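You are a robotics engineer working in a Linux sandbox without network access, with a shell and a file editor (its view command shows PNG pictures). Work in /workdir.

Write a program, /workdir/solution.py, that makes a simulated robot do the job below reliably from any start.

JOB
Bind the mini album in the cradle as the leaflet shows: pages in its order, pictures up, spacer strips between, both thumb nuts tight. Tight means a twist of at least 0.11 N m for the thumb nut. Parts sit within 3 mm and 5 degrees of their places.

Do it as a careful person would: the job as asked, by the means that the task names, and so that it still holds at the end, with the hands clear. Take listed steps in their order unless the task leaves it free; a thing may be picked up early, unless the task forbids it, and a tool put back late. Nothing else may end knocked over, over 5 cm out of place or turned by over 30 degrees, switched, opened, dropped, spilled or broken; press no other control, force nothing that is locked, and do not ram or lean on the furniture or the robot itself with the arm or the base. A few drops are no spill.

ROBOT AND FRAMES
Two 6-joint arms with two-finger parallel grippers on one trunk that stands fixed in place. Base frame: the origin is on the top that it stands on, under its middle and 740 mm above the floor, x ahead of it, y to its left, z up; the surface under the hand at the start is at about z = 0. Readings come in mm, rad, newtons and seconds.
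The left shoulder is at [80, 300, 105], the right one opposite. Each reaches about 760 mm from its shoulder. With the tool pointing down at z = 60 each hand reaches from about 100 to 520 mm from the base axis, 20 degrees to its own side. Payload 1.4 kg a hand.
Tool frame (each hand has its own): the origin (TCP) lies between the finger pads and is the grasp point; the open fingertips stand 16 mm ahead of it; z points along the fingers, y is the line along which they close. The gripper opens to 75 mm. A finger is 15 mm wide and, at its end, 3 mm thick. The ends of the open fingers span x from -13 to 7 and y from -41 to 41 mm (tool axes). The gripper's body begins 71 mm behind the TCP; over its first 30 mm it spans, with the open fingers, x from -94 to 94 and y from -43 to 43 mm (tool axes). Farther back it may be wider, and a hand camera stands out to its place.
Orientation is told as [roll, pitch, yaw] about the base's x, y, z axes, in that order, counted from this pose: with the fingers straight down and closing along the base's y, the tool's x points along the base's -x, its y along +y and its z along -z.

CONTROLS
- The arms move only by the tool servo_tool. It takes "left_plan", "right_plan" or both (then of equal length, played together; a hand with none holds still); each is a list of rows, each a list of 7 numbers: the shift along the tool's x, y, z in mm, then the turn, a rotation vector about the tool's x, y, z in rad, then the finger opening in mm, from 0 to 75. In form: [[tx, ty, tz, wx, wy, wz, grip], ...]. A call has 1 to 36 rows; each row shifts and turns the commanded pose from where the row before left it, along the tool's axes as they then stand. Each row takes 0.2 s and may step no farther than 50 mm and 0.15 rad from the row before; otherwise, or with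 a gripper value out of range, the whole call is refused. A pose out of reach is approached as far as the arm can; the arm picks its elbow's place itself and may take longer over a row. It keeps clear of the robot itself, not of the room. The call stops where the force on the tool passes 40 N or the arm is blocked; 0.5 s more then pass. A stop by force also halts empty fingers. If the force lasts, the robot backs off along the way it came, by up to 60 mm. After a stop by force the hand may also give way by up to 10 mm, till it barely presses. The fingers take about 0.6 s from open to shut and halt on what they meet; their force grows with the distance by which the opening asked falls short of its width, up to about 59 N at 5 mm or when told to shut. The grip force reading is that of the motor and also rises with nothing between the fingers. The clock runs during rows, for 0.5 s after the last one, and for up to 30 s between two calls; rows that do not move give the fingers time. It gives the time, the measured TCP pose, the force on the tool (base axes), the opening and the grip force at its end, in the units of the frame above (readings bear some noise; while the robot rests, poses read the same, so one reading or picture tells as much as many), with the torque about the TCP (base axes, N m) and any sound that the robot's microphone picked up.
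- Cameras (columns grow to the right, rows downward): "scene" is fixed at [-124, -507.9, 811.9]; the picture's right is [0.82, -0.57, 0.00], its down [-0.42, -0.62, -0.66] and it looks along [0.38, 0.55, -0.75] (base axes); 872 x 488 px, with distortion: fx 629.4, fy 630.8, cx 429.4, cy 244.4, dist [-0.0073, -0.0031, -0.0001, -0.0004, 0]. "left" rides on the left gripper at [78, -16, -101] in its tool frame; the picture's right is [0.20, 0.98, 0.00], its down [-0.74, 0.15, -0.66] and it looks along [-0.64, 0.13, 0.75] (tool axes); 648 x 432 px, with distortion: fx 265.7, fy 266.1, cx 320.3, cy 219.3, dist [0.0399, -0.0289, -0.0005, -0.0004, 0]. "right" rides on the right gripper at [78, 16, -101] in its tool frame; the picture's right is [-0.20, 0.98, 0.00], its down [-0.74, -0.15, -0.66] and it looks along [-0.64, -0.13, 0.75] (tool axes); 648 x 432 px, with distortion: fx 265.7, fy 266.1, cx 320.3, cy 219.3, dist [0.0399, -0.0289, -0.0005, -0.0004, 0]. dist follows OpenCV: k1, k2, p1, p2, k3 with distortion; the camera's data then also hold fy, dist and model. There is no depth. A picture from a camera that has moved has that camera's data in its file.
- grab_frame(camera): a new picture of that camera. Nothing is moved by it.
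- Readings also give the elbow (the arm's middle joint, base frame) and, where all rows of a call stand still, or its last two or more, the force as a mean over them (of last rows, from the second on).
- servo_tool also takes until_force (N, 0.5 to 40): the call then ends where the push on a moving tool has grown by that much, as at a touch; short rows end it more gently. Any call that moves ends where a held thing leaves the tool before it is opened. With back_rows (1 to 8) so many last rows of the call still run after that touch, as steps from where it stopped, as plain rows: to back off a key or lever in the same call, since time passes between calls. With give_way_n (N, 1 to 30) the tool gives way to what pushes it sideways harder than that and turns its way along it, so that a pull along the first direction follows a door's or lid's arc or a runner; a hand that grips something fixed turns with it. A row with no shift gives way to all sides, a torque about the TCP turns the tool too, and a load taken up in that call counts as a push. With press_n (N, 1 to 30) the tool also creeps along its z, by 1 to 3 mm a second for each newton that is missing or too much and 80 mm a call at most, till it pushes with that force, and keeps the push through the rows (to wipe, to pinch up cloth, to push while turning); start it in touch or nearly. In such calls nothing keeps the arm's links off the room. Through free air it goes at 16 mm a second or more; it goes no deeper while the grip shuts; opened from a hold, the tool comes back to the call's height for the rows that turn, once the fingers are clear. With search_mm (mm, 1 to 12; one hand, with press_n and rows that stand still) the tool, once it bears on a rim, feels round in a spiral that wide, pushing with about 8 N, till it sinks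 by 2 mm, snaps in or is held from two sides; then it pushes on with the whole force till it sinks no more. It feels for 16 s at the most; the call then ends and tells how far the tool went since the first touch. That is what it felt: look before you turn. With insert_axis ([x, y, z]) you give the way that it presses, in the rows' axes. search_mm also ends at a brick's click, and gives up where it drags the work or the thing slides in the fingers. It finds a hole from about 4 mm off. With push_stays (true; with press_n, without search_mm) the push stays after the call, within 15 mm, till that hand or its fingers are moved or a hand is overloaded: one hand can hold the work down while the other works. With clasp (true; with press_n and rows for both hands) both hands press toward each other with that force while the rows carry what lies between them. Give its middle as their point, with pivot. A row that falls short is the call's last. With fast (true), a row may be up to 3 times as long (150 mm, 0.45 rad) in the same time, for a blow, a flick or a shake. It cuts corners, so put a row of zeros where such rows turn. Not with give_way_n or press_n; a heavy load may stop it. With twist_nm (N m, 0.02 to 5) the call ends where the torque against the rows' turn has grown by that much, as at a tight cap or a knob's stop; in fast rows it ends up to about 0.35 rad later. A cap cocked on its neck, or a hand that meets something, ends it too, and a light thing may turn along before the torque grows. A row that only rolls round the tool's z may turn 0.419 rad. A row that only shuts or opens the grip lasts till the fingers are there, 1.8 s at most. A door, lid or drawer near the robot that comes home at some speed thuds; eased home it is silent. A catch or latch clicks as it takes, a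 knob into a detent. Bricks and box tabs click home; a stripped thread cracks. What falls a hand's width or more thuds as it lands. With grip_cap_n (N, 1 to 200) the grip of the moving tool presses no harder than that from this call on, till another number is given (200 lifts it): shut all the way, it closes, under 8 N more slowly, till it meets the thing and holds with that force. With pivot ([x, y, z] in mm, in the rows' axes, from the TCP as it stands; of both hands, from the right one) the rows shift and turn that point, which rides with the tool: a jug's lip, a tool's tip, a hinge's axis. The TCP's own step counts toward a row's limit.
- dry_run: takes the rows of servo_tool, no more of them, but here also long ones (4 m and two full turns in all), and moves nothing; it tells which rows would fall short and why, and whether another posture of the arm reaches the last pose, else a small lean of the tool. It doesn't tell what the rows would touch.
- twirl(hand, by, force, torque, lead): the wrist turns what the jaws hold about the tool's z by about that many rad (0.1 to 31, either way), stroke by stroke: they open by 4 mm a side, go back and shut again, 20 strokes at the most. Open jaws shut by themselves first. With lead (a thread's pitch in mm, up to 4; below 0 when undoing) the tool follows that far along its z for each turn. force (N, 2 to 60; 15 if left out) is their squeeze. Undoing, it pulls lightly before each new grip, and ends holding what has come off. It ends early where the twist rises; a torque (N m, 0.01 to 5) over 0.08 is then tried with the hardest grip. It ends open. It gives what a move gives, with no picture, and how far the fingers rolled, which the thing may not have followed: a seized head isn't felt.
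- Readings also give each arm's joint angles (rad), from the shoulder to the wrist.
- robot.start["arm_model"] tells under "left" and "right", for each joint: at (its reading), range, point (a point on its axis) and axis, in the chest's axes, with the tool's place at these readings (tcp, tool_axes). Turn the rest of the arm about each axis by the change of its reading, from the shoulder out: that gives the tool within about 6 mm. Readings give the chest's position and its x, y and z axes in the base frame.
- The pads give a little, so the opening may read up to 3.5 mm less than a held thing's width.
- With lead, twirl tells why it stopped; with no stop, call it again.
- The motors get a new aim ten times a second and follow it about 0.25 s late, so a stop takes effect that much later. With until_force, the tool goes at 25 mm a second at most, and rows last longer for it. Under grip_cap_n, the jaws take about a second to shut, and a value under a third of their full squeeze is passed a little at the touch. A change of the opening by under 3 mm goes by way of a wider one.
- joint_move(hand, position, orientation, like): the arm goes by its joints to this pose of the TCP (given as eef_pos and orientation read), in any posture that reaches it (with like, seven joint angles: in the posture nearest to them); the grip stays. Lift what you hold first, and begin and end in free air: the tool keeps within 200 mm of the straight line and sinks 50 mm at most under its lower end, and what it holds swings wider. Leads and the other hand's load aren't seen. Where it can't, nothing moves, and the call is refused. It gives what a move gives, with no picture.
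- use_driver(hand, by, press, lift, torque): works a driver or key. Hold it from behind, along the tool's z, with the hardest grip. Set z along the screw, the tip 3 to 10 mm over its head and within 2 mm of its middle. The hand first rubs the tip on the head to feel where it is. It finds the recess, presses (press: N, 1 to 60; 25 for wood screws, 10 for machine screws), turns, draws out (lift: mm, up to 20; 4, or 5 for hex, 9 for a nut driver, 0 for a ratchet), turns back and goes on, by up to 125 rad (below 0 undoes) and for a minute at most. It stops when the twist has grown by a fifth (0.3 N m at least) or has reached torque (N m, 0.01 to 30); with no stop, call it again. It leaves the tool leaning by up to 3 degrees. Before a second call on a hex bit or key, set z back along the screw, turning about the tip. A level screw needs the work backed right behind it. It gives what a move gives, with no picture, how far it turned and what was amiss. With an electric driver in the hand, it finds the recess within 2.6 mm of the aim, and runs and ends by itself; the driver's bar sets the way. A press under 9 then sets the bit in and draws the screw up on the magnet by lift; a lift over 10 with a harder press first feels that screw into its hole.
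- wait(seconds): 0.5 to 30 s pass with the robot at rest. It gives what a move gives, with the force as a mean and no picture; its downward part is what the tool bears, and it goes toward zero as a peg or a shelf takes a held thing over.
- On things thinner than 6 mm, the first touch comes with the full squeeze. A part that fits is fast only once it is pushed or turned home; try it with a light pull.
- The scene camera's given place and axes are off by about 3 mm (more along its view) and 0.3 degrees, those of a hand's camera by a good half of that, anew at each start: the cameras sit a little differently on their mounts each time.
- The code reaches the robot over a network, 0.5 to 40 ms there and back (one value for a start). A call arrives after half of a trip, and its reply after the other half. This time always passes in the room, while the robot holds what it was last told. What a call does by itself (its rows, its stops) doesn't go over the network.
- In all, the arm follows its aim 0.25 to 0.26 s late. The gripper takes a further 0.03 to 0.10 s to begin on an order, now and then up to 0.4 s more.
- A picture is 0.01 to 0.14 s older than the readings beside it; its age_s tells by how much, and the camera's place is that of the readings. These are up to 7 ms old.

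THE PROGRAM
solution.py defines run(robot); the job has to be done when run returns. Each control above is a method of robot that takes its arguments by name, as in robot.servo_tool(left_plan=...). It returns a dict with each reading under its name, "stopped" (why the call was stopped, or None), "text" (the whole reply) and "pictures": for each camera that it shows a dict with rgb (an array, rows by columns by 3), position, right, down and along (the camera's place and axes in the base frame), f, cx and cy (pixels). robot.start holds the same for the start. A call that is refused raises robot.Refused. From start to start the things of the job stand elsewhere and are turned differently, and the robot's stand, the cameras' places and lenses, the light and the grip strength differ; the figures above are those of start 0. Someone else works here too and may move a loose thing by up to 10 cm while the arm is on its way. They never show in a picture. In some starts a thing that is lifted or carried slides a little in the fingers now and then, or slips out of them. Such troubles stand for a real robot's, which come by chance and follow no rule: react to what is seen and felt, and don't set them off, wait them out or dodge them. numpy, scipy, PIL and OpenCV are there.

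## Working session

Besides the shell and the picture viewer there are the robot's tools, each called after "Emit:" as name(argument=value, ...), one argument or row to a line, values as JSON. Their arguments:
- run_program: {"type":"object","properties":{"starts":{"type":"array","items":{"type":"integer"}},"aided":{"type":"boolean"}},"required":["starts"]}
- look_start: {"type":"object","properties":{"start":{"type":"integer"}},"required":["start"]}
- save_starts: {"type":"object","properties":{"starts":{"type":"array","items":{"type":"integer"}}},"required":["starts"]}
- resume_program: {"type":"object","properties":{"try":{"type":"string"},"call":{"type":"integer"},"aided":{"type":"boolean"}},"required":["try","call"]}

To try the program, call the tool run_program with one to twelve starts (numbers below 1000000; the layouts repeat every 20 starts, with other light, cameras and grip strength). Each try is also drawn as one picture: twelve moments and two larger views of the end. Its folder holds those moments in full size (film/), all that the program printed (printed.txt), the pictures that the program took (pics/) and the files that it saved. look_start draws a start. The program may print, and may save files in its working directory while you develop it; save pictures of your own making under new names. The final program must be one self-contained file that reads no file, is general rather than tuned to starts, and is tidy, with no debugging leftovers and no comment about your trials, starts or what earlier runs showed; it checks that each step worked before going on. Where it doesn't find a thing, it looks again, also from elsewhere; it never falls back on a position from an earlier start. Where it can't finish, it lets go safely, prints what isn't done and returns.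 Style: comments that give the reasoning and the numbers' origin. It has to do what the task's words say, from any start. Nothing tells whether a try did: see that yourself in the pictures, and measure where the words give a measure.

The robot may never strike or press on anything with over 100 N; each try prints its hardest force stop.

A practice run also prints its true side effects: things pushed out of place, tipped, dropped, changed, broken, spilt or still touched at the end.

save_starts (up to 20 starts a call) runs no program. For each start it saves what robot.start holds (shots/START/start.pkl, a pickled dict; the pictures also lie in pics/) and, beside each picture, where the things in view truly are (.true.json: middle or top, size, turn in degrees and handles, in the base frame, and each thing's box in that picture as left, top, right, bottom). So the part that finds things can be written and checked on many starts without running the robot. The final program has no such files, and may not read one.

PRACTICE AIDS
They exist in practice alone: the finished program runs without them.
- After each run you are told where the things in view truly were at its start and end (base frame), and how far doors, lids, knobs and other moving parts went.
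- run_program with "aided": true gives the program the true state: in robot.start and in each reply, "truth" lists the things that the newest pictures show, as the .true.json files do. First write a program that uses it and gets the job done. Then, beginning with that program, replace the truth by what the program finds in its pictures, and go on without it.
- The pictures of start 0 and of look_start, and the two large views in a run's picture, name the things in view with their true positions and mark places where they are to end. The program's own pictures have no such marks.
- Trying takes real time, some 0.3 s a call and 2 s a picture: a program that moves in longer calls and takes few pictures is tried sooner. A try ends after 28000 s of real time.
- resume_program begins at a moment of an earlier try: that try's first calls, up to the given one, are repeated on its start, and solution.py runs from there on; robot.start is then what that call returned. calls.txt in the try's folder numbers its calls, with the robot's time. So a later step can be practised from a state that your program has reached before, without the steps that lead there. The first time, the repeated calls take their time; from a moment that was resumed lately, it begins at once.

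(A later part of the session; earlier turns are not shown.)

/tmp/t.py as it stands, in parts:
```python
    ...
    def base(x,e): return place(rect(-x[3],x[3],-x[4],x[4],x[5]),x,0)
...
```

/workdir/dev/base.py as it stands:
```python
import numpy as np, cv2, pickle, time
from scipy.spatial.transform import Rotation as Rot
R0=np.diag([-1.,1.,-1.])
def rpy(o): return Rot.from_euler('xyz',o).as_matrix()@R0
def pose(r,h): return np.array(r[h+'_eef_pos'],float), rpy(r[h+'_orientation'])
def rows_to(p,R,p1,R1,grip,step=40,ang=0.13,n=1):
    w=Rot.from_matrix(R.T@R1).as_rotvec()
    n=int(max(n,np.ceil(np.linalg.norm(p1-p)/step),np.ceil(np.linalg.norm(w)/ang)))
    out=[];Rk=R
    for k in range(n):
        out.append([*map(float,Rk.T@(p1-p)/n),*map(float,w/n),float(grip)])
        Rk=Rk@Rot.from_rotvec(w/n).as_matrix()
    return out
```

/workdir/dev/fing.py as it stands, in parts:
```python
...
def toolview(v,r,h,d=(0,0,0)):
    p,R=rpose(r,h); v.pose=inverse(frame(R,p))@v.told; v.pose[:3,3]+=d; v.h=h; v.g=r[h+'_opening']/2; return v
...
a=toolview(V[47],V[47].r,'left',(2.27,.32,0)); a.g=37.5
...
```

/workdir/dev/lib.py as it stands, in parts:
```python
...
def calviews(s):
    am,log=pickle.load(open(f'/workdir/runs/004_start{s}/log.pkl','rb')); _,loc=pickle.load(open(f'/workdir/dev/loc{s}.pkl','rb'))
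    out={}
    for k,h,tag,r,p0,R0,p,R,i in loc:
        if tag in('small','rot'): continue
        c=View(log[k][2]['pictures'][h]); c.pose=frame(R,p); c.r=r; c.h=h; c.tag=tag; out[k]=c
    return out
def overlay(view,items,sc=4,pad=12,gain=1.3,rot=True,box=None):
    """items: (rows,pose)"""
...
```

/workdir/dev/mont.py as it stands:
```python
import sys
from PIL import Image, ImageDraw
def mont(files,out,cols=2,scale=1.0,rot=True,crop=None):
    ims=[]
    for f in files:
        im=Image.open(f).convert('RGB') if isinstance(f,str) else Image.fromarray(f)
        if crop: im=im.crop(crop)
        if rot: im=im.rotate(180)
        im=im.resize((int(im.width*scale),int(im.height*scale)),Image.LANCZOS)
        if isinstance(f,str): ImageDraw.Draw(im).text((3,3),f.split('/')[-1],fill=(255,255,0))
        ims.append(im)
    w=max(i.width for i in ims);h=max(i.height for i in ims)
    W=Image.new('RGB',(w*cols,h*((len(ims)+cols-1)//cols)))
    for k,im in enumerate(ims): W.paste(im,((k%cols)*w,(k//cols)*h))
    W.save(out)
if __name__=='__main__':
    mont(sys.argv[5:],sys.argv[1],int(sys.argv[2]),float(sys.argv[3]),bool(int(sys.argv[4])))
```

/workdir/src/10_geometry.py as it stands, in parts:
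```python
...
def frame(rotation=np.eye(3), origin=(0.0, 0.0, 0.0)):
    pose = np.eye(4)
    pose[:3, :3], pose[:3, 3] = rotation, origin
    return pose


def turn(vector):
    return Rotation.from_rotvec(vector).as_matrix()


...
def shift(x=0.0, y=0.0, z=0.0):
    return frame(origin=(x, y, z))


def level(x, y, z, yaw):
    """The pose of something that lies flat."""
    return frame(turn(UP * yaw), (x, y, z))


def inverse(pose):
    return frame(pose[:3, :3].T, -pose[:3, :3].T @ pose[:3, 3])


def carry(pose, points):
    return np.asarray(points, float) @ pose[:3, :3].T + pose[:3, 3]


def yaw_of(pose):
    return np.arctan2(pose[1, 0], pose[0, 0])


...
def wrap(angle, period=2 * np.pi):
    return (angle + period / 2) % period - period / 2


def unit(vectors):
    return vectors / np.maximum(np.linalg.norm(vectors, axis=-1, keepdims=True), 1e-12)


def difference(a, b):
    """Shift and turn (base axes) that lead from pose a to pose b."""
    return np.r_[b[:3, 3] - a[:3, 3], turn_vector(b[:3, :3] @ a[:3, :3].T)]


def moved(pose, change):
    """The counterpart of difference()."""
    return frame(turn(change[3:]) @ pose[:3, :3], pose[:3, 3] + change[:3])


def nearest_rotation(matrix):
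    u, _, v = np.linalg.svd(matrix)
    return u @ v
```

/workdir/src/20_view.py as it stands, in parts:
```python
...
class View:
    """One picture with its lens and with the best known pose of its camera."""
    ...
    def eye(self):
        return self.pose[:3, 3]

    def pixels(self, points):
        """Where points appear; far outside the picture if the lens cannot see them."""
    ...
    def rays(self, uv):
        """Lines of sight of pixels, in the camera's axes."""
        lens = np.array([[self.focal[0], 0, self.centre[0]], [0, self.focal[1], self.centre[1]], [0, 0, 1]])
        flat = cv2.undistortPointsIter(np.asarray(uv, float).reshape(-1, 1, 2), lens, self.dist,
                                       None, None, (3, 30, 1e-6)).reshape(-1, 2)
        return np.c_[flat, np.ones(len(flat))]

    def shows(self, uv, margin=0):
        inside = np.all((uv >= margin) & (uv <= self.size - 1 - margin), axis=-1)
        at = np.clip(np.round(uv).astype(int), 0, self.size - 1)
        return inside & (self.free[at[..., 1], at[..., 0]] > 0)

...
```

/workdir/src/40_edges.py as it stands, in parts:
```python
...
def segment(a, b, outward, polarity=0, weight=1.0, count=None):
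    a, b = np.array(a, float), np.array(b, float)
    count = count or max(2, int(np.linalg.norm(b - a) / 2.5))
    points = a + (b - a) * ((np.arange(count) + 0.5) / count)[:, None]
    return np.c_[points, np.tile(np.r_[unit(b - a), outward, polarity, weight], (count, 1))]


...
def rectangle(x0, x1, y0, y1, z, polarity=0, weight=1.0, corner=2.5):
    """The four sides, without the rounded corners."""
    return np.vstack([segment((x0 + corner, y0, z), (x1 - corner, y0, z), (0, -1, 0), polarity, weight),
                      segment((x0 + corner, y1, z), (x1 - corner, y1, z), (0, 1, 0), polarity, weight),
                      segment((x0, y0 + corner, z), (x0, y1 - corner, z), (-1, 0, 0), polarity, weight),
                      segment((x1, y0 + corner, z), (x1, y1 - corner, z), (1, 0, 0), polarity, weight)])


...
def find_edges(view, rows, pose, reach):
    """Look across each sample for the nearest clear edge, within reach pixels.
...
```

```bash
cd /workdir; cat >> dev/fing.py <<'EOF'
L0=np.array([[4,2.6,13,7,6.2,-12],[7,7.5,-19,4,24,-50],[4.7,2.7,13,8.6,6.2,-13],[8.8,7.8,-19,6.5,22,-44],[-7.5,0,11,-42,0,-37],[-2,0,16,3,0,16]],float)
USE=[(0,-1,1),(1,-1,1),(2,1,1),(3,1,1),(4,-1,-1),(4,1,-1),(5,1,0)]
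def rows(L,h,g):
    m=1 if h=='left' else -1; R=[]
    for k,s,o in USE:
        s*=m; f=np.array([1,s,1]); out=(0,s*o,0) if o else (0,0,1)
        if o<0: out=(-1,0,0)
        R.append(segment(L[k,:3]*f+(0,s*g,0),L[k,3:]*f+(0,s*g,0),out,1,1,12 if o else 3))
    return np.vstack(R)
cams=[];prior=[]
for s,h,d in((0,'left',(2.27,.32)),(0,'right',(-2.26,-.27)),(18,'left',(-1.76,.62)),(18,'right',(1.93,1.16))):
    V=calviews(s); vs=[v for v in V.values() if v.h==h and v.tag in('grip','yaw')]
    M=[inverse(frame(*rpose(v.r,h)[::-1]))@v.told for v in V.values() if v.h==h]
    M=frame(nearest_rotation(np.mean(M,0)[:3,:3]),np.mean(M,0)[:3,3])
    for v in vs: toolview(v,v.r,h); v.base=M
    cams.append(vs); prior.append((*d,0,.3,.3,2))
for s in range(20):
    if s in(0,18): continue
    st=pickle.load(open(f'shots/{s}/start.pkl','rb'))
    for h in('left','right'):
        v=toolview(View(st[h]),st,h); v.base=v.pose.copy(); cams.append([v]); prior.append((0,0,0,1.5,1.5,1.5))
prior=np.array(prior); D=prior[:,:3].copy(); L=L0.copy()
for it,reach in enumerate((9,6,4,3,2,2)):
    M=[]
    for c,vs in enumerate(cams):
        for v in vs:
            v.pose=v.base.copy(); v.pose[:3,3]+=D[c]
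            r=rows(L,v.h,v.g); r=np.c_[r,np.arange(len(r))]
            r,n,f,s=find_edges(v,r,np.eye(4),reach); ok=(s>4)
            if v.g<15: ok&=np.abs(r[:,1])>v.g+.5
            M.append((c,v,r[ok,11].astype(int),n[ok],f[ok]))
    sl=np.tile([1,1,.01,1,1,.01],(6,1))*(3 if it else .01); sl[4,[1,4]]=.001; sl[5,[1,4]]=.001; sl[5,[0,3]]=.01
    def res(x):
        L=L0+x[:36].reshape(6,6)*sl; D=prior[:,:3]+x[36:].reshape(-1,3)*prior[:,3:]; out=[];cache={}
        for c,v,i,n,f in M:
            if (v.h,v.g) not in cache: cache[v.h,v.g]=rows(L,v.h,v.g)
            v.pose=v.base; out.append(((v.pixels(cache[v.h,v.g][i,:3]-D[c])-f)*n).sum(1))
        return np.concatenate(out+[x*.3])
    nx=36+3*len(cams); S=lil_matrix((sum(len(m[2]) for m in M)+nx,nx)); k=0
    for c,v,i,n,f in M: S[k:k+len(i),:36]=1; S[k:k+len(i),36+3*c:39+3*c]=1; k+=len(i)
    for j in range(nx): S[k+j,j]=1
    o=least_squares(res,np.r_[((L-L0)/sl).ravel(),((D-prior[:,:3])/prior[:,3:]).ravel()],jac_sparsity=S,loss='soft_l1',f_scale=max(.3,reach/8),max_nfev=25)
    L=L0+o.x[:36].reshape(6,6)*sl; D=prior[:,:3]+o.x[36:].reshape(-1,3)*prior[:,3:]; print(np.median(abs(o.fun)))
print(L);print(D[:4]);print(D.mean(0),D.std(0));print(D[4:].T)
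ims=[]
for c in(0,1,5,12):
    v=cams[c][0]; v.pose=v.base.copy(); v.pose[:3,3]+=D[c]; ims.append(overlay(v,[(rows(L,v.h,v.g),np.eye(4))],2,gain=1.6))
mont(ims,'/tmp/a.png',2,rot=False)
EOF
time python3 dev/fing.py | tail -n +13
```

```text
Traceback (most recent call last):
  File "/workdir/dev/fing.py", line 40, in <module>
    v=toolview(View(st[h]),st,h); v.base=v.pose.copy(); cams.append([v]); prior.append((0,0,0,1.5,1.5,1.5))
                    ~~^^^
KeyError: 'left'

real	0m1.245s
user	0m0.751s
sys	0m0.694s
```

View /tmp/a.png

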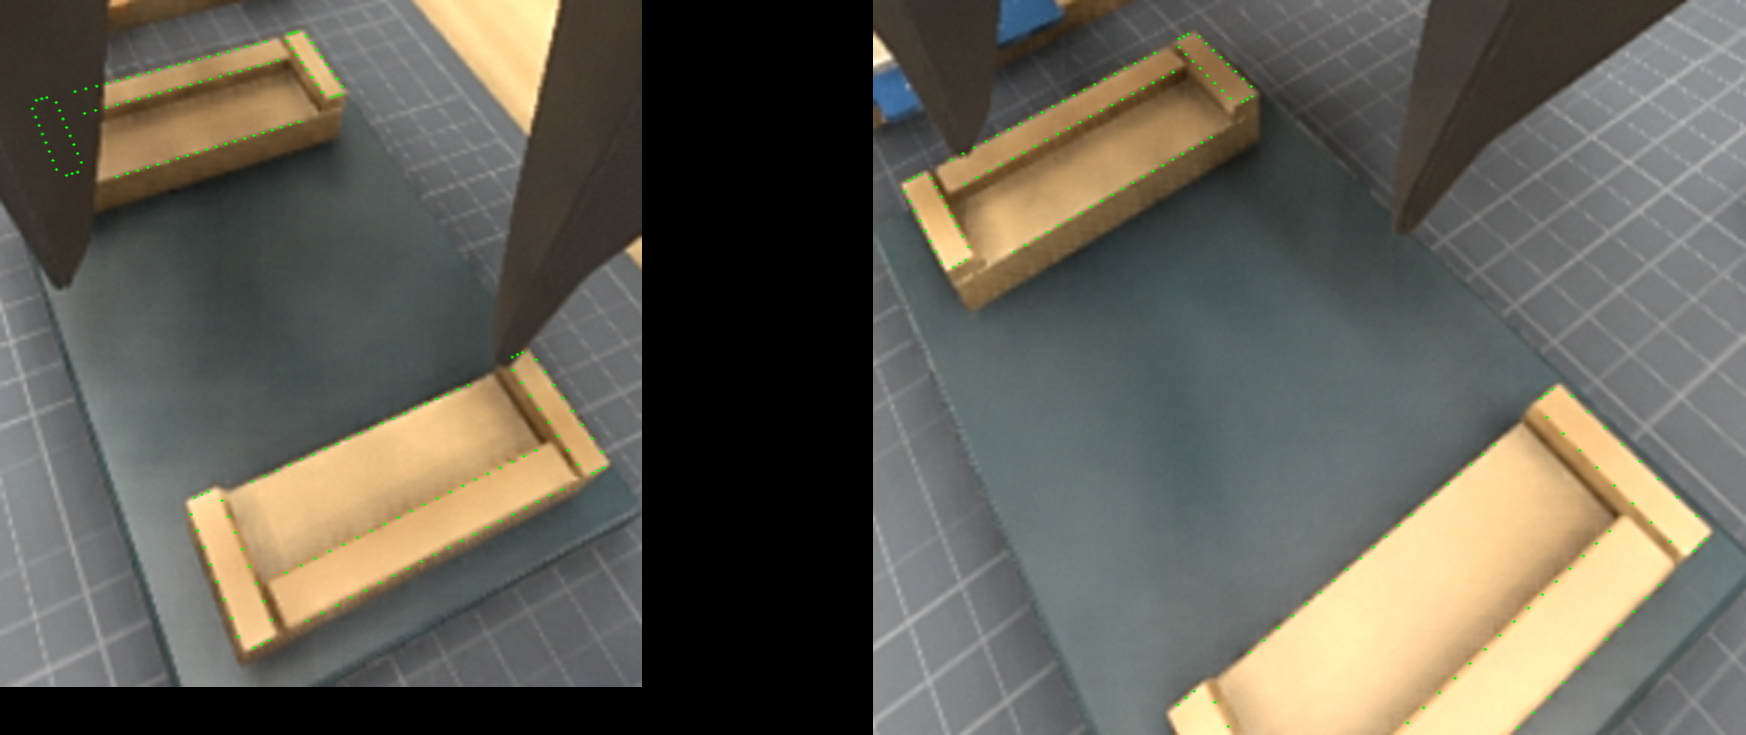

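```bash
cd /workdir; sed -i "s/View(st\[h\])/View(st['pictures'][h])/" dev/fing.py; time python3 dev/fing.py | tail -n +13
```

```text
0.27531222265542354
0.20483209248477385
0.2096941587508796
0.20532198008333485
0.1993634931077186
0.20354112112882594
[[  7.27   2.29  13.     7.52   6.62 -12.  ]
 [  7.92   9.17 -19.     7.67  22.37 -50.  ]
 [  7.97   1.95  13.     8.09   6.47 -13.  ]
 [  8.04   9.2  -19.     8.06  19.63 -44.  ]
 [-10.45  -0.    11.   -43.9    0.   -37.  ]
 [ -2.     0.    16.     3.     0.    15.99]]
[[ 2.04  0.21  0.58]
 [-2.4  -0.69  2.28]
 [-1.25  1.62  4.82]
 [ 1.64  0.5   0.92]]
[0.24 0.04 1.5 ] [2.05 1.24 2.09]
[[-0.59  2.12 -4.42 -0.11 -0.89  1.65  0.54  0.08 -0.47 -1.21 -2.1  -2.03  2.69  2.58 -0.93 -4.64  4.05  0.52  0.08  3.15  0.75 -0.93 -1.34  3.4   1.15  0.87  2.69 -0.6  -1.   -3.07  1.85 -0.47
  -0.4   2.87  1.39  2.55]
 [ 0.67  1.54  2.06  0.22 -0.05  0.56 -0.64 -0.67  1.42 -1.3   1.7  -3.53 -0.91  0.25  0.75  0.48 -1.33 -1.17  0.42  0.23 -0.09  0.06  1.98 -1.25  3.23 -1.37 -0.88 -0.14  1.68 -0.33 -1.24 -0.85
   0.55 -0.18 -1.29 -0.64]
 [ 1.3   0.01  5.66  1.58  1.72 -3.97  0.5   2.24  0.09  1.35  4.64  1.43  0.89 -2.66  4.78  4.07 -1.07  2.09  3.16 -0.31  2.35  2.36  4.32 -3.38  3.15 -1.26  0.47  3.43  2.48  2.31  1.81  1.81
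   0.59  0.94  1.71  0.93]]
real	0m37.319s
user	0m36.840s
sys	0m0.656s
```

```bash
cd /workdir; sed -i "s/sl\[4,\[1,4\]\]=.001; sl\[5,\[1,4\]\]=.001; sl\[5,\[0,3\]\]=.01/sl[4,[1,4]]=.5; sl[5,[1,4]]=.001; sl[5,[0,3]]=.01; sl[5,[2,5]]=3 if it else .01/; s/^L0=.*/L0=np.array([[7.2,2.3,11.5,7.4,6.6,-13],[7.7,9.2,-20.5,7.5,22.4,-51],[7.7,2,11.5,7.9,6.5,-14],[7.8,9.2,-20.5,7.8,19.6,-45],[-10.7,0,9.5,-44,0,-38.5],[-2,0,14.5,3,0,14.5]],float)/; s/(0,0,0,1.5,1.5,1.5)/(0,0,0,2,1.2,2)/" dev/fing.py; time python3 dev/fing.py | tail -n +18
```

```text
0.15949789470163778
[[  7.14   2.69  11.5    7.41   6.93 -13.  ]
 [  7.84   9.55 -20.5    7.82  22.32 -51.  ]
 [  8.03   1.51  11.5    8.03   6.02 -14.  ]
 [  8.07   8.71 -20.5    8.17  18.84 -45.  ]
 [ -9.41  -0.43   9.5  -52.91   2.34 -38.5 ]
 [ -2.    -0.    15.11   3.    -0.    15.11]]
[[ 2.03 -0.14 -1.09]
 [-2.36 -0.3   0.53]
 [-1.23  1.25  3.07]
 [ 1.68  0.91 -0.94]]
[ 0.24  0.06 -0.15] [2.06 1.17 2.17]
[[-0.61  2.11 -4.48 -0.06 -0.92  1.72  0.54  0.07 -0.51 -1.18 -2.13 -2.03  2.61  2.62 -0.97 -4.67  4.12  0.56  0.06  3.16  0.7  -0.92 -1.4   3.47  1.1   0.88  2.67 -0.58 -1.04 -3.05  1.82 -0.47
  -0.38  2.89  1.36  2.57]
 [ 0.31  1.91  1.73  0.62 -0.36  0.96 -1.04 -0.32  1.12 -0.91  1.34 -3.19 -1.26  0.62  0.42  0.85 -1.73 -0.79  0.08  0.59 -0.37  0.48  1.67 -0.85  2.91 -1.01 -1.22  0.24  1.35  0.1  -1.59 -0.48
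   0.17  0.16 -1.68 -0.26]
 [-0.28 -1.65  4.23 -0.19  0.2  -5.88 -1.15  0.69 -1.42 -0.42  3.1  -0.21 -0.59 -4.45  3.19  2.45 -2.93  0.3   1.5  -1.99  0.94  0.57  2.94 -5.28  1.65 -2.99 -1.06  1.68  0.99  0.49  0.3   0.13
  -1.15 -0.67  0.1  -0.83]]
real	0m37.451s
user	0m36.918s
sys	0m0.732s
```

View /tmp/a.png

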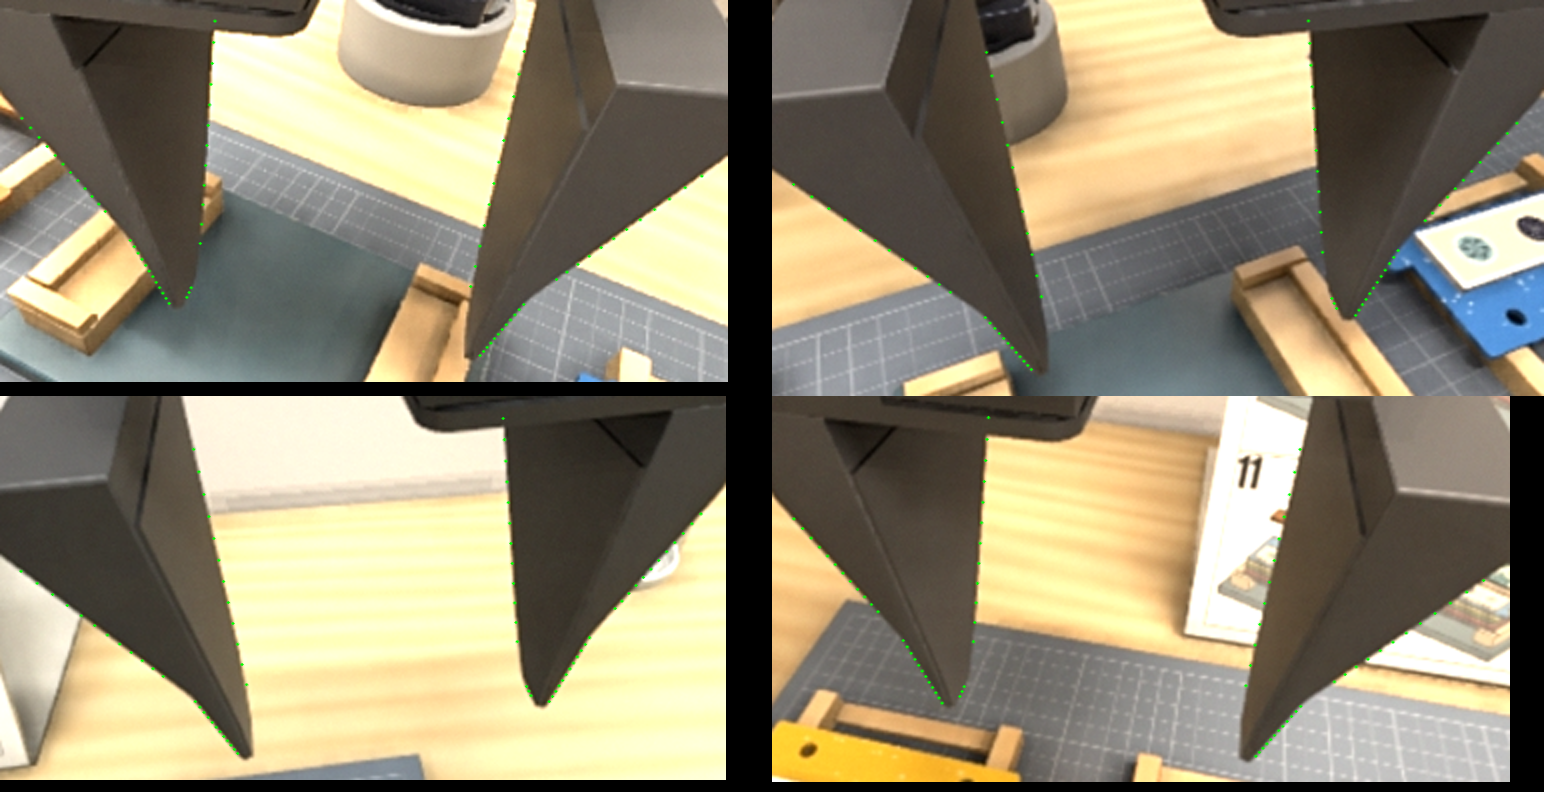

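```bash
cd /workdir; cat >> src/20_view.py <<'EOF'

    def plan(self, pose, half_x, half_y, cell):
        """The picture laid onto a plane: colours and what is in view, indexed [x, y] of the pose."""
        x, y = (np.arange(-int(half / cell), int(half / cell) + 1) * cell for half in (half_x, half_y))
        local = np.stack([*np.meshgrid(x, y, indexing="ij"), np.zeros((len(x), len(y)))], -1)
        points = carry(pose, local)
        uv = self.pixels(points)
        return self.colours(uv), self.shows(uv, 2), points
EOF
cat > src/30_mat.py <<'EOF'
# ---------------------------------------------------------------------------
# The cutting mat. Its printed grid tells where a hand's camera truly is.
# ---------------------------------------------------------------------------

MAT_HALF = np.array([160.0, 390.0])  # the mat measures 320 x 780 x 8 mm
MAT_TOP = 8.0
GRID, BOLD_EVERY = 10.0, 5           # a line every 10 mm; bold ones run through the middle


def find_mat(scene):
    """The mat's pose from the scene picture: a blue-grey rectangle on yellow wood."""
    cell = 5.0
    colours, seen, points = scene.plan(shift(300, 0, MAT_TOP), 450, 750, cell)
    blue = np.log((colours[..., 2].clip(0) + 8) / (colours[..., 0].clip(0) + 8))
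    blue = ((blue - np.median(blue[seen])).clip(-0.3, 0.4) * seen).astype(np.float32)
    x, y = np.meshgrid(np.arange(-70, 71) * cell, np.arange(-92, 93) * cell, indexing="ij")
    best, guess = -np.inf, None
    for yaw in np.radians(np.arange(-20, 21, 2)):
        c, s = np.cos(yaw), np.sin(yaw)
        beyond = np.maximum(np.abs(c * x + s * y) - MAT_HALF[0], np.abs(c * y - s * x) - MAT_HALF[1])
        rim = np.where(np.abs(beyond) < 20, -np.sign(beyond), 0).astype(np.float32)
        score = cv2.filter2D(blue, -1, rim, borderType=cv2.BORDER_CONSTANT)
        at = np.unravel_index(score.argmax(), score.shape)
        if score[at] > best:
            best, guess = score[at], level(*points[at], yaw)
    outline = rectangle(-MAT_HALF[0], MAT_HALF[0], -MAT_HALF[1], MAT_HALF[1], 0, polarity=1)[::2]
    result = fit(lambda eye: outline, [scene], guess, (10, 10, 0.01, 1e-5, 1e-5, 0.03), reaches=(6, 4, 3))
    return result.pose if result.share > 0.15 else None


class GridLines:
    """The thin bright lines in a hand's picture, and the camera pose that puts them on the grid."""

    def __init__(self, view, guess):
        """guess: the camera's pose in the mat's frame, good to some 8 degrees."""
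        self.focal = view.focal[0]
        self.grey = np.log(view.rgb.mean(2) + 8)
        uv, across = self.ridge_points(view.free)
        way = view.rays(uv) @ guess[:3, :3].T
        spot = guess[:3, 3] + way * (guess[2, 3] / np.maximum(-way[:, 2], 1e-6))[:, None]
        # Beyond 330 mm the lines run together.
        near = np.all(np.abs(spot[:, :2]) < MAT_HALF + 30, 1) & (np.linalg.norm(spot - guess[:3, 3], axis=1) < 330)
        self.uv, across = uv[near], across[near]
        if len(self.uv) >= 500:
            self.ray = view.rays(self.uv)
            self.ray_across = view.rays(self.uv + across)
            self.ray_along = view.rays(self.uv + across[:, ::-1] * (-1, 1))

    def ridge_points(self, free):
        """Middles of bright lines, to a fraction of a pixel, and the directions across them."""
        gx, gy, xx, xy, yy = (ndimage.gaussian_filter(self.grey, 0.9, order=order)
                              for order in ((0, 1), (1, 0), (0, 2), (1, 1), (2, 0)))
        mean, spread = (xx + yy) / 2, np.hypot((xx - yy) / 2, xy)
        bend = spread - mean
        angle = 0.5 * np.arctan2(2 * xy, xx - yy) + np.pi / 2
        nx, ny = np.cos(angle), np.sin(angle)
        offset = (gx * nx + gy * ny) / np.maximum(bend, 1e-6)
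        step = ndimage.gaussian_gradient_magnitude(self.grey, 2.0)  # large beside a thing's edge
        ridge = ((np.abs(offset) * np.maximum(np.abs(nx), np.abs(ny)) <= 0.5) & (bend > 0.012)
                 & (np.abs(mean + spread) < 0.5 * bend) & (step < 0.03) & (free > 0))
        v, u = np.nonzero(ridge)
        across = np.c_[nx[ridge], ny[ridge]]
        return np.c_[u, v] + offset[ridge][:, None] * across, across

    def straight_lines(self):
        """Hough transform: the normal, middle ray and point count of each line; each point's line."""
        flat = self.ray[:, :2] * self.focal
        tangent = unit((self.ray_along - self.ray)[:, :2])
        angles, span = 540, 600
        normals = np.c_[np.cos(np.arange(angles) * np.pi / angles), np.sin(np.arange(angles) * np.pi / angles)]
        own = np.round(np.arctan2(tangent[:, 0], -tangent[:, 1]) / np.pi * angles).astype(int)
        tried = (own[:, None] + np.arange(-24, 25)) % angles  # a point's own direction is good to 8 degrees
        rho = np.round((normals[tried] * flat[:, None]).sum(2)).astype(int).clip(-span, span - 1) + span
        votes = np.bincount((tried * 2 * span + rho).ravel(), minlength=angles * 2 * span)
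        votes = cv2.GaussianBlur(votes.reshape(angles, -1).astype(np.float32), (0, 0), 0.6)
        peaks = np.argwhere((votes == cv2.dilate(votes, np.ones((13, 5), np.uint8))) & (votes > 10))
        label, lines = np.full(len(flat), -1), []
        for angle, distance in sorted(peaks, key=lambda p: -votes[p[0], p[1]])[:150]:
            normal, distance = normals[angle], distance - span
            near = np.flatnonzero((label < 0) & (np.abs(flat @ normal - distance) < 4) & (np.abs(tangent @ normal) < 0.2))
            for tolerance in (1.2, 0.8, 0.6):
                members = near[np.abs(flat[near] @ normal - distance) < tolerance]
                if len(members) < 18:
                    break
                middle = flat[members].mean(0)
                normal = np.linalg.eigh(np.cov((flat[members] - middle).T))[1][:, 0]
                distance = middle @ normal
            else:
                label[members] = len(lines)
                lines.append(np.r_[unit(np.r_[normal, -distance / self.focal]),
                                   unit(np.r_[middle, self.focal]), len(members)])
        return np.reshape(lines, (-1, 7)), label

    def rough_pose(self, guess):
        """The turn from the lines' vanishing points, then height and place from their spacing."""
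        lines, label = self.straight_lines()
        if len(lines) < 6:
            return guess
        rotation, index = guess[:3, :3], np.arange(len(lines))
        for scale in (0.1, 0.07, 0.05, 0.03, 0.02, 0.015, 0.01, 0.007, 0.005, 0.005):
            normal, middle = lines[:, :3] @ rotation.T, lines[:, 3:6] @ rotation.T
            lever = np.sqrt(1 - middle[:, :2] ** 2)
            runs_along = np.abs(normal[:, :2] / lever).argmin(1)
            error = (normal[:, :2] / lever)[index, runs_along]
            jacobian = np.cross(normal, np.eye(3)[runs_along]) / lever[index, runs_along][:, None]
            weight = lines[:, 6] / (1 + (error / scale) ** 2) ** 2
            rotation = turn(-np.linalg.solve((jacobian * weight[:, None]).T @ jacobian + 1e-3 * np.eye(3),
                                             jacobian.T @ (weight * error))) @ rotation
        way = self.ray @ rotation.T
        run = way[:, :2] / np.maximum(-way[:, 2:], 1e-3)
        weight = ((label >= 0) & (np.abs(error) < 0.015)[label]) / (1 + (run ** 2).sum(1))
        heights = guess[2, 3] + np.arange(-20, 20, 0.25)
        waves = []
        for axis in (0, 1):
            use = (runs_along[label] != axis) & (weight > 0)
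            waves.append(np.exp(2j * np.pi / GRID * heights[:, None] * run[use, axis]) @ weight[use])
        best = np.abs(waves).sum(0).argmax()
        phase = -np.angle(np.array(waves)[:, best]) * GRID / (2 * np.pi)
        return frame(rotation, np.r_[guess[:2, 3] + wrap(phase - guess[:2, 3], GRID), heights[best]])

    def refine(self, pose):
        """Least squares on each point's distance from its grid line. Gives None if they do not agree."""
        index = np.arange(len(self.ray))
        for scale in (2, 2, 1.5, 1, 1, 0.7, 0.5, 0.4, 0.4):
            ways = [ray @ pose[:3, :3].T for ray in (self.ray, self.ray_across, self.ray_along)]
            spot, beside, ahead = (way * (pose[2, 3] / np.maximum(-way[:, 2:], 1e-3)) for way in ways)
            run = np.abs(ahead - spot)[:, :2]
            axis = run.argmin(1)  # the coordinate that stays the same along the line
            pixel = np.abs(beside - spot)[index, axis] + 1e-3
            usable = (run.min(1) < 0.25 * run.max(1)) & (pixel < 1.8)
            place = spot[:, :2] + pose[:2, 3]
            usable &= np.all(np.abs(place) < MAT_HALF - 8, 1)
            error = wrap(place[index, axis], GRID) / pixel
            slope = np.eye(3)[axis]
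            slope[:, 2] = spot[index, axis] / pose[2, 3]
            jacobian = np.c_[slope, np.cross(spot, slope)] / pixel[:, None]
            weight = usable / (1 + (error / scale) ** 2) ** 2
            pose = moved(pose, -np.linalg.solve((jacobian * weight[:, None]).T @ jacobian + 1e-3 * np.eye(6),
                                                jacobian.T @ (weight * error)))
        self.on_line = usable & (np.abs(error) < 0.6)
        self.axis, self.pixel = axis, pixel
        self.line = np.round(place[index, axis] / GRID).astype(int)
        # By chance about one point in ten lies on a line; with the right pose, most of both families do.
        agree = all(np.sum(self.on_line & (axis == a)) > max(200, 0.45 * np.sum(usable & (axis == a))) for a in (0, 1))
        return pose if agree else None

    def bold_evidence(self):
        """For each axis: how much more ink the lines of each number modulo five hold than the others."""
        ink = ndimage.gaussian_filter(self.grey, 1.2) - ndimage.gaussian_filter(self.grey, 2.5)
        ink = ndimage.map_coordinates(ink, self.uv.T[::-1], order=1) * self.pixel
        table = np.zeros((2, BOLD_EVERY))
        for axis, number in np.ndindex(table.shape):
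            use = self.on_line & (self.axis == axis) & (self.line % BOLD_EVERY == number)
            table[axis, number] = np.median(ink[use]) if use.sum() > 20 else np.nan
        return np.nan_to_num(table / np.nanmedian(table, axis=1, keepdims=True) - 1)


def locate_camera(view, mat, guess, doubt):
    """The camera's true pose, or None. doubt: how many mm the guessed place may be off.

    guess(rotation) gives the expected pose, given the camera's true rotation or None.
    """
    start = inverse(mat) @ guess(None)
    lines = GridLines(view, start)
    if len(lines.uv) < 500:
        return None
    pose = lines.refine(start) if doubt < 3 else None
    if pose is None:
        pose = lines.refine(lines.rough_pose(start))
    if pose is None:
        return None
    # The grid repeats, so the place is known but for whole lines: weigh bold lines against the guess.
    expected = (inverse(mat) @ guess((mat @ pose)[:3, :3]))[:2, 3]
    for axis, evidence in enumerate(lines.bold_evidence()):
        steps = np.arange(-3, 4)
        miss = pose[axis, 3] - steps * GRID - expected[axis]
        pose[axis, 3] -= GRID * steps[np.argmax(15 * evidence[steps % BOLD_EVERY].clip(0, 0.5) - 0.5 * (miss / doubt) ** 2)]
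    view.mat_colour = np.median(view.colours(lines.uv[lines.on_line][None] + (2.5, 2.5))[0], axis=0) + 3
    return mat @ pose
EOF
cat > /tmp/t.py <<'EOF'
import sys,time; sys.path.insert(0,'dev')
from lib import *
import json
from base import pose as rpose
for s in range(20):
    st=pickle.load(open(f'shots/{s}/start.pkl','rb')); t=time.time()
    m=find_mat(View(st['pictures']['scene']))
    th=[t for t in json.load(open(f'shots/{s}/pics/000_scene.true.json'))['things'] if t['name']=='post cover'][0]['centre']
    true=np.array([th[0]+65,th[1]+315]); o='%2d %s %.2f '%(s,m[:2,3]-true,np.degrees(yaw_of(m))) if m is not None else 'none'
    m=level(*true,8,0)
    for h in('left','right'):
        v=View(st['pictures'][h]); p,R=rpose(st,h); g=inverse(m)@v.told
        L=GridLines(v,g); P=L.refine(L.rough_pose(g)) if len(L.uv)>500 else None
        if P is None: o+=' | fail %d'%len(L.uv); continue
        ev=L.bold_evidence(); k=(ev.argmax(1)+2)%5-2; P[:2,3]-=k*10; P=m@P; d=difference(v.told,P)
        tcp=carry(P@inverse(v.told),p)-p
        o+=' | %4d tcp %s rot %s ev %s %s'%(L.on_line.sum(),tcp.round(0),np.degrees(d[3:]).round(1),ev.max(1).round(1),np.sort(ev,1)[:,-2].round(1))
    print(o)
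EOF
python3 /tmp/t.py
```

```text
 0 [-3.31 -3.86] -0.23  | 3492 tcp [-3. -1.  2.] rot [-0.3  4.9 -0.4] ev [0.7 0.7] [0.1 0.1] | 2106 tcp [ 2. -0. -0.] rot [-0.5 -3.3  1.2] ev [0.8 0.5] [0.  0.1]
 1 [-17.83  -4.39] 0.21  | 3768 tcp [ 1. -0.  1.] rot [-1.1 -1.1  2.3] ev [0.8 0.6] [0.  0.1] | 1770 tcp [-3.  2.  2.] rot [-1.2 -0.7  3.5] ev [0.5 0.6] [0. 0.]
 2 [-1.97  8.68] -0.03  | 2144 tcp [ 4.  1. -4.] rot [ 1.2 -3.8  0.3] ev [0.8 0.4] [0.1 0. ] | 3708 tcp [0. 1. 1.] rot [-0.2  1.3  4.4] ev [0.8 0.3] [0. 0.]
 3 [-0.03  1.6 ] -0.07  | 3129 tcp [ 1. -1. -0.] rot [0.5 0.8 1.8] ev [0.8 0.5] [0.1 0.1] | 2548 tcp [-2.  2.  6.] rot [-0.4  0.2  2.6] ev [0.5 0.4] [0.  0.1]
 4 [-10.33  -6.04] 0.13  | 4245 tcp [-0. -1.  1.] rot [ 2.2 -0.6 -2.1] ev [0.7 0.6] [0.  0.1] | 1788 tcp [-0.  0. -1.] rot [ 1.7  1.3 -0.3] ev [0.7 0.4] [0. 0.]
 5 [ -3.8  -10.57] 0.38  | 4633 tcp [1. 1. 2.] rot [-0.6  2.4  0.4] ev [0.8 0.6] [0.  0.1] | 1346 tcp [1. 1. 1.] rot [ 0.3 -3.5 -4.2] ev [0.6 0.4] [0.1 0. ]
 6 [-5.78  8.56] -0.14  | 3237 tcp [ 2.  0. -2.] rot [-1.7 -1.1  3. ] ev [1.  0.4] [0. 0.] | 2097 tcp [ 1. -3.  1.] rot [-0.  -0.5 -1.2] ev [0.9 0.5] [0.  0.2]
 7 [3.09 4.68] -0.12  | 3147 tcp [-3. -1.  1.] rot [-0.1 -2.3 -3.9] ev [0.6 0.5] [0.1 0.1] | 2221 tcp [-2.  1.  5.] rot [-2.8  0.1 -1. ] ev [0.7 0.3] [0.  0.1]
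 8 [-5.24  1.89] -0.16  | 4265 tcp [ 1.  1. -3.] rot [ 1.6 -2.2 -2.1] ev [0.7 0.5] [0.1 0. ] | 1570 tcp [ 5.  2. -2.] rot [ 0.1 -1.7 -1.2] ev [0.5 0.3] [0.1 0. ]
 9 [-4.95  2.41] -0.01  | 2657 tcp [-5. -1.  3.] rot [-0.3  1.1 -2.5] ev [0.6 0.6] [0.1 0.2] | 2665 tcp [-1. -1. -0.] rot [ 0.7 -1.8  2.9] ev [0.7 0.5] [0. 0.]
10 [5.35 2.7 ] 0.04  | 2930 tcp [ 0. -0. -2.] rot [-0.2 -3.1  2.2] ev [0.9 0.6] [0.1 0. ] | 2075 tcp [-4.  1.  3.] rot [-0.4  1.  -2.5] ev [0.9 0.5] [0.  0.1]
11 [-2.22  1.23] -0.46  | 2984 tcp [-1. -0. -0.] rot [ 2.4  3.1 -1.4] ev [0.6 0.6] [0.1 0. ] | 2153 tcp [0. 1. 0.] rot [1.7 1.4 2.2] ev [0.7 0.5] [0.1 0. ]
12 [-1.47 -0.16] -0.07  | 3337 tcp [ 1.  2. -2.] rot [-1.4  1.6 -0. ] ev [0.8 0.5] [0. 0.] | 1814 tcp [-3.  0.  6.] rot [-2.2  2.9 -3.1] ev [0.7 0.4] [0.1 0. ]
13 [-9.4  -6.66] 0.29  | 4599 tcp [-2.  3. -1.] rot [-2.6  2.4  1.5] ev [0.8 0.4] [0.  0.1] | 1706 tcp [-1. -0.  3.] rot [-0.9 -0.3  0.3] ev [0.6 0.4] [0. 0.]
14 [-9.66 11.8 ] -0.62  | 2874 tcp [-3. -1.  2.] rot [ 0.3  0.8 -2.1] ev [0.7 0.4] [0.1 0.1] | 2002 tcp [-0.  1. -1.] rot [ 0.8 -3.9 -3.3] ev [0.9 0.6] [0.  0.1]
15 [-3.43  1.64] 0.31  | 3636 tcp [ 1.  2. -1.] rot [ 0.6 -0.  -0.4] ev [0.8 0.6] [0.1 0.1] | 1775 tcp [3. 1. 0.] rot [-0.5  1.5 -0.1] ev [0.6 0.5] [0.1 0. ]
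16 [3.14 1.81] -0.17  | 3373 tcp [-2. -2.  0.] rot [-1.5  2.3  0.4] ev [0.8 0.7] [0.  0.2] | 2138 tcp [-1.  1.  0.] rot [-1.1  3.5  0.8] ev [0.7 0.3] [0.1 0. ]
17 [-0.77 -1.22] -0.22  | 3327 tcp [0. 0. 2.] rot [ 0.   1.5 -1.1] ev [0.7 0.5] [0. 0.] | 1986 tcp [-4.  0.  2.] rot [0.8 2.  2.3] ev [0.7 0.5] [0.1 0. ]
18 [-5.78 -0.36] -0.08  | 3106 tcp [ 2.  0. -3.] rot [-0.8 -3.7 -0.6] ev [0.9 0.6] [0.1 0.2] | 1634 tcp [-2.  3.  1.] rot [ 0.6 -3.4 -2.9] ev [0.7 0.6] [0.1 0. ]
19 [-9.61 -0.67] 0.05  | 3410 tcp [-2. -1. -0.] rot [ 0.9 -1.1 -5.9] ev [0.6 0.5] [0.1 0. ] | 2161 tcp [-4.  0.  1.] rot [-0.7  0.1  1.1] ev [0.6 0.4] [0. 0.]
```

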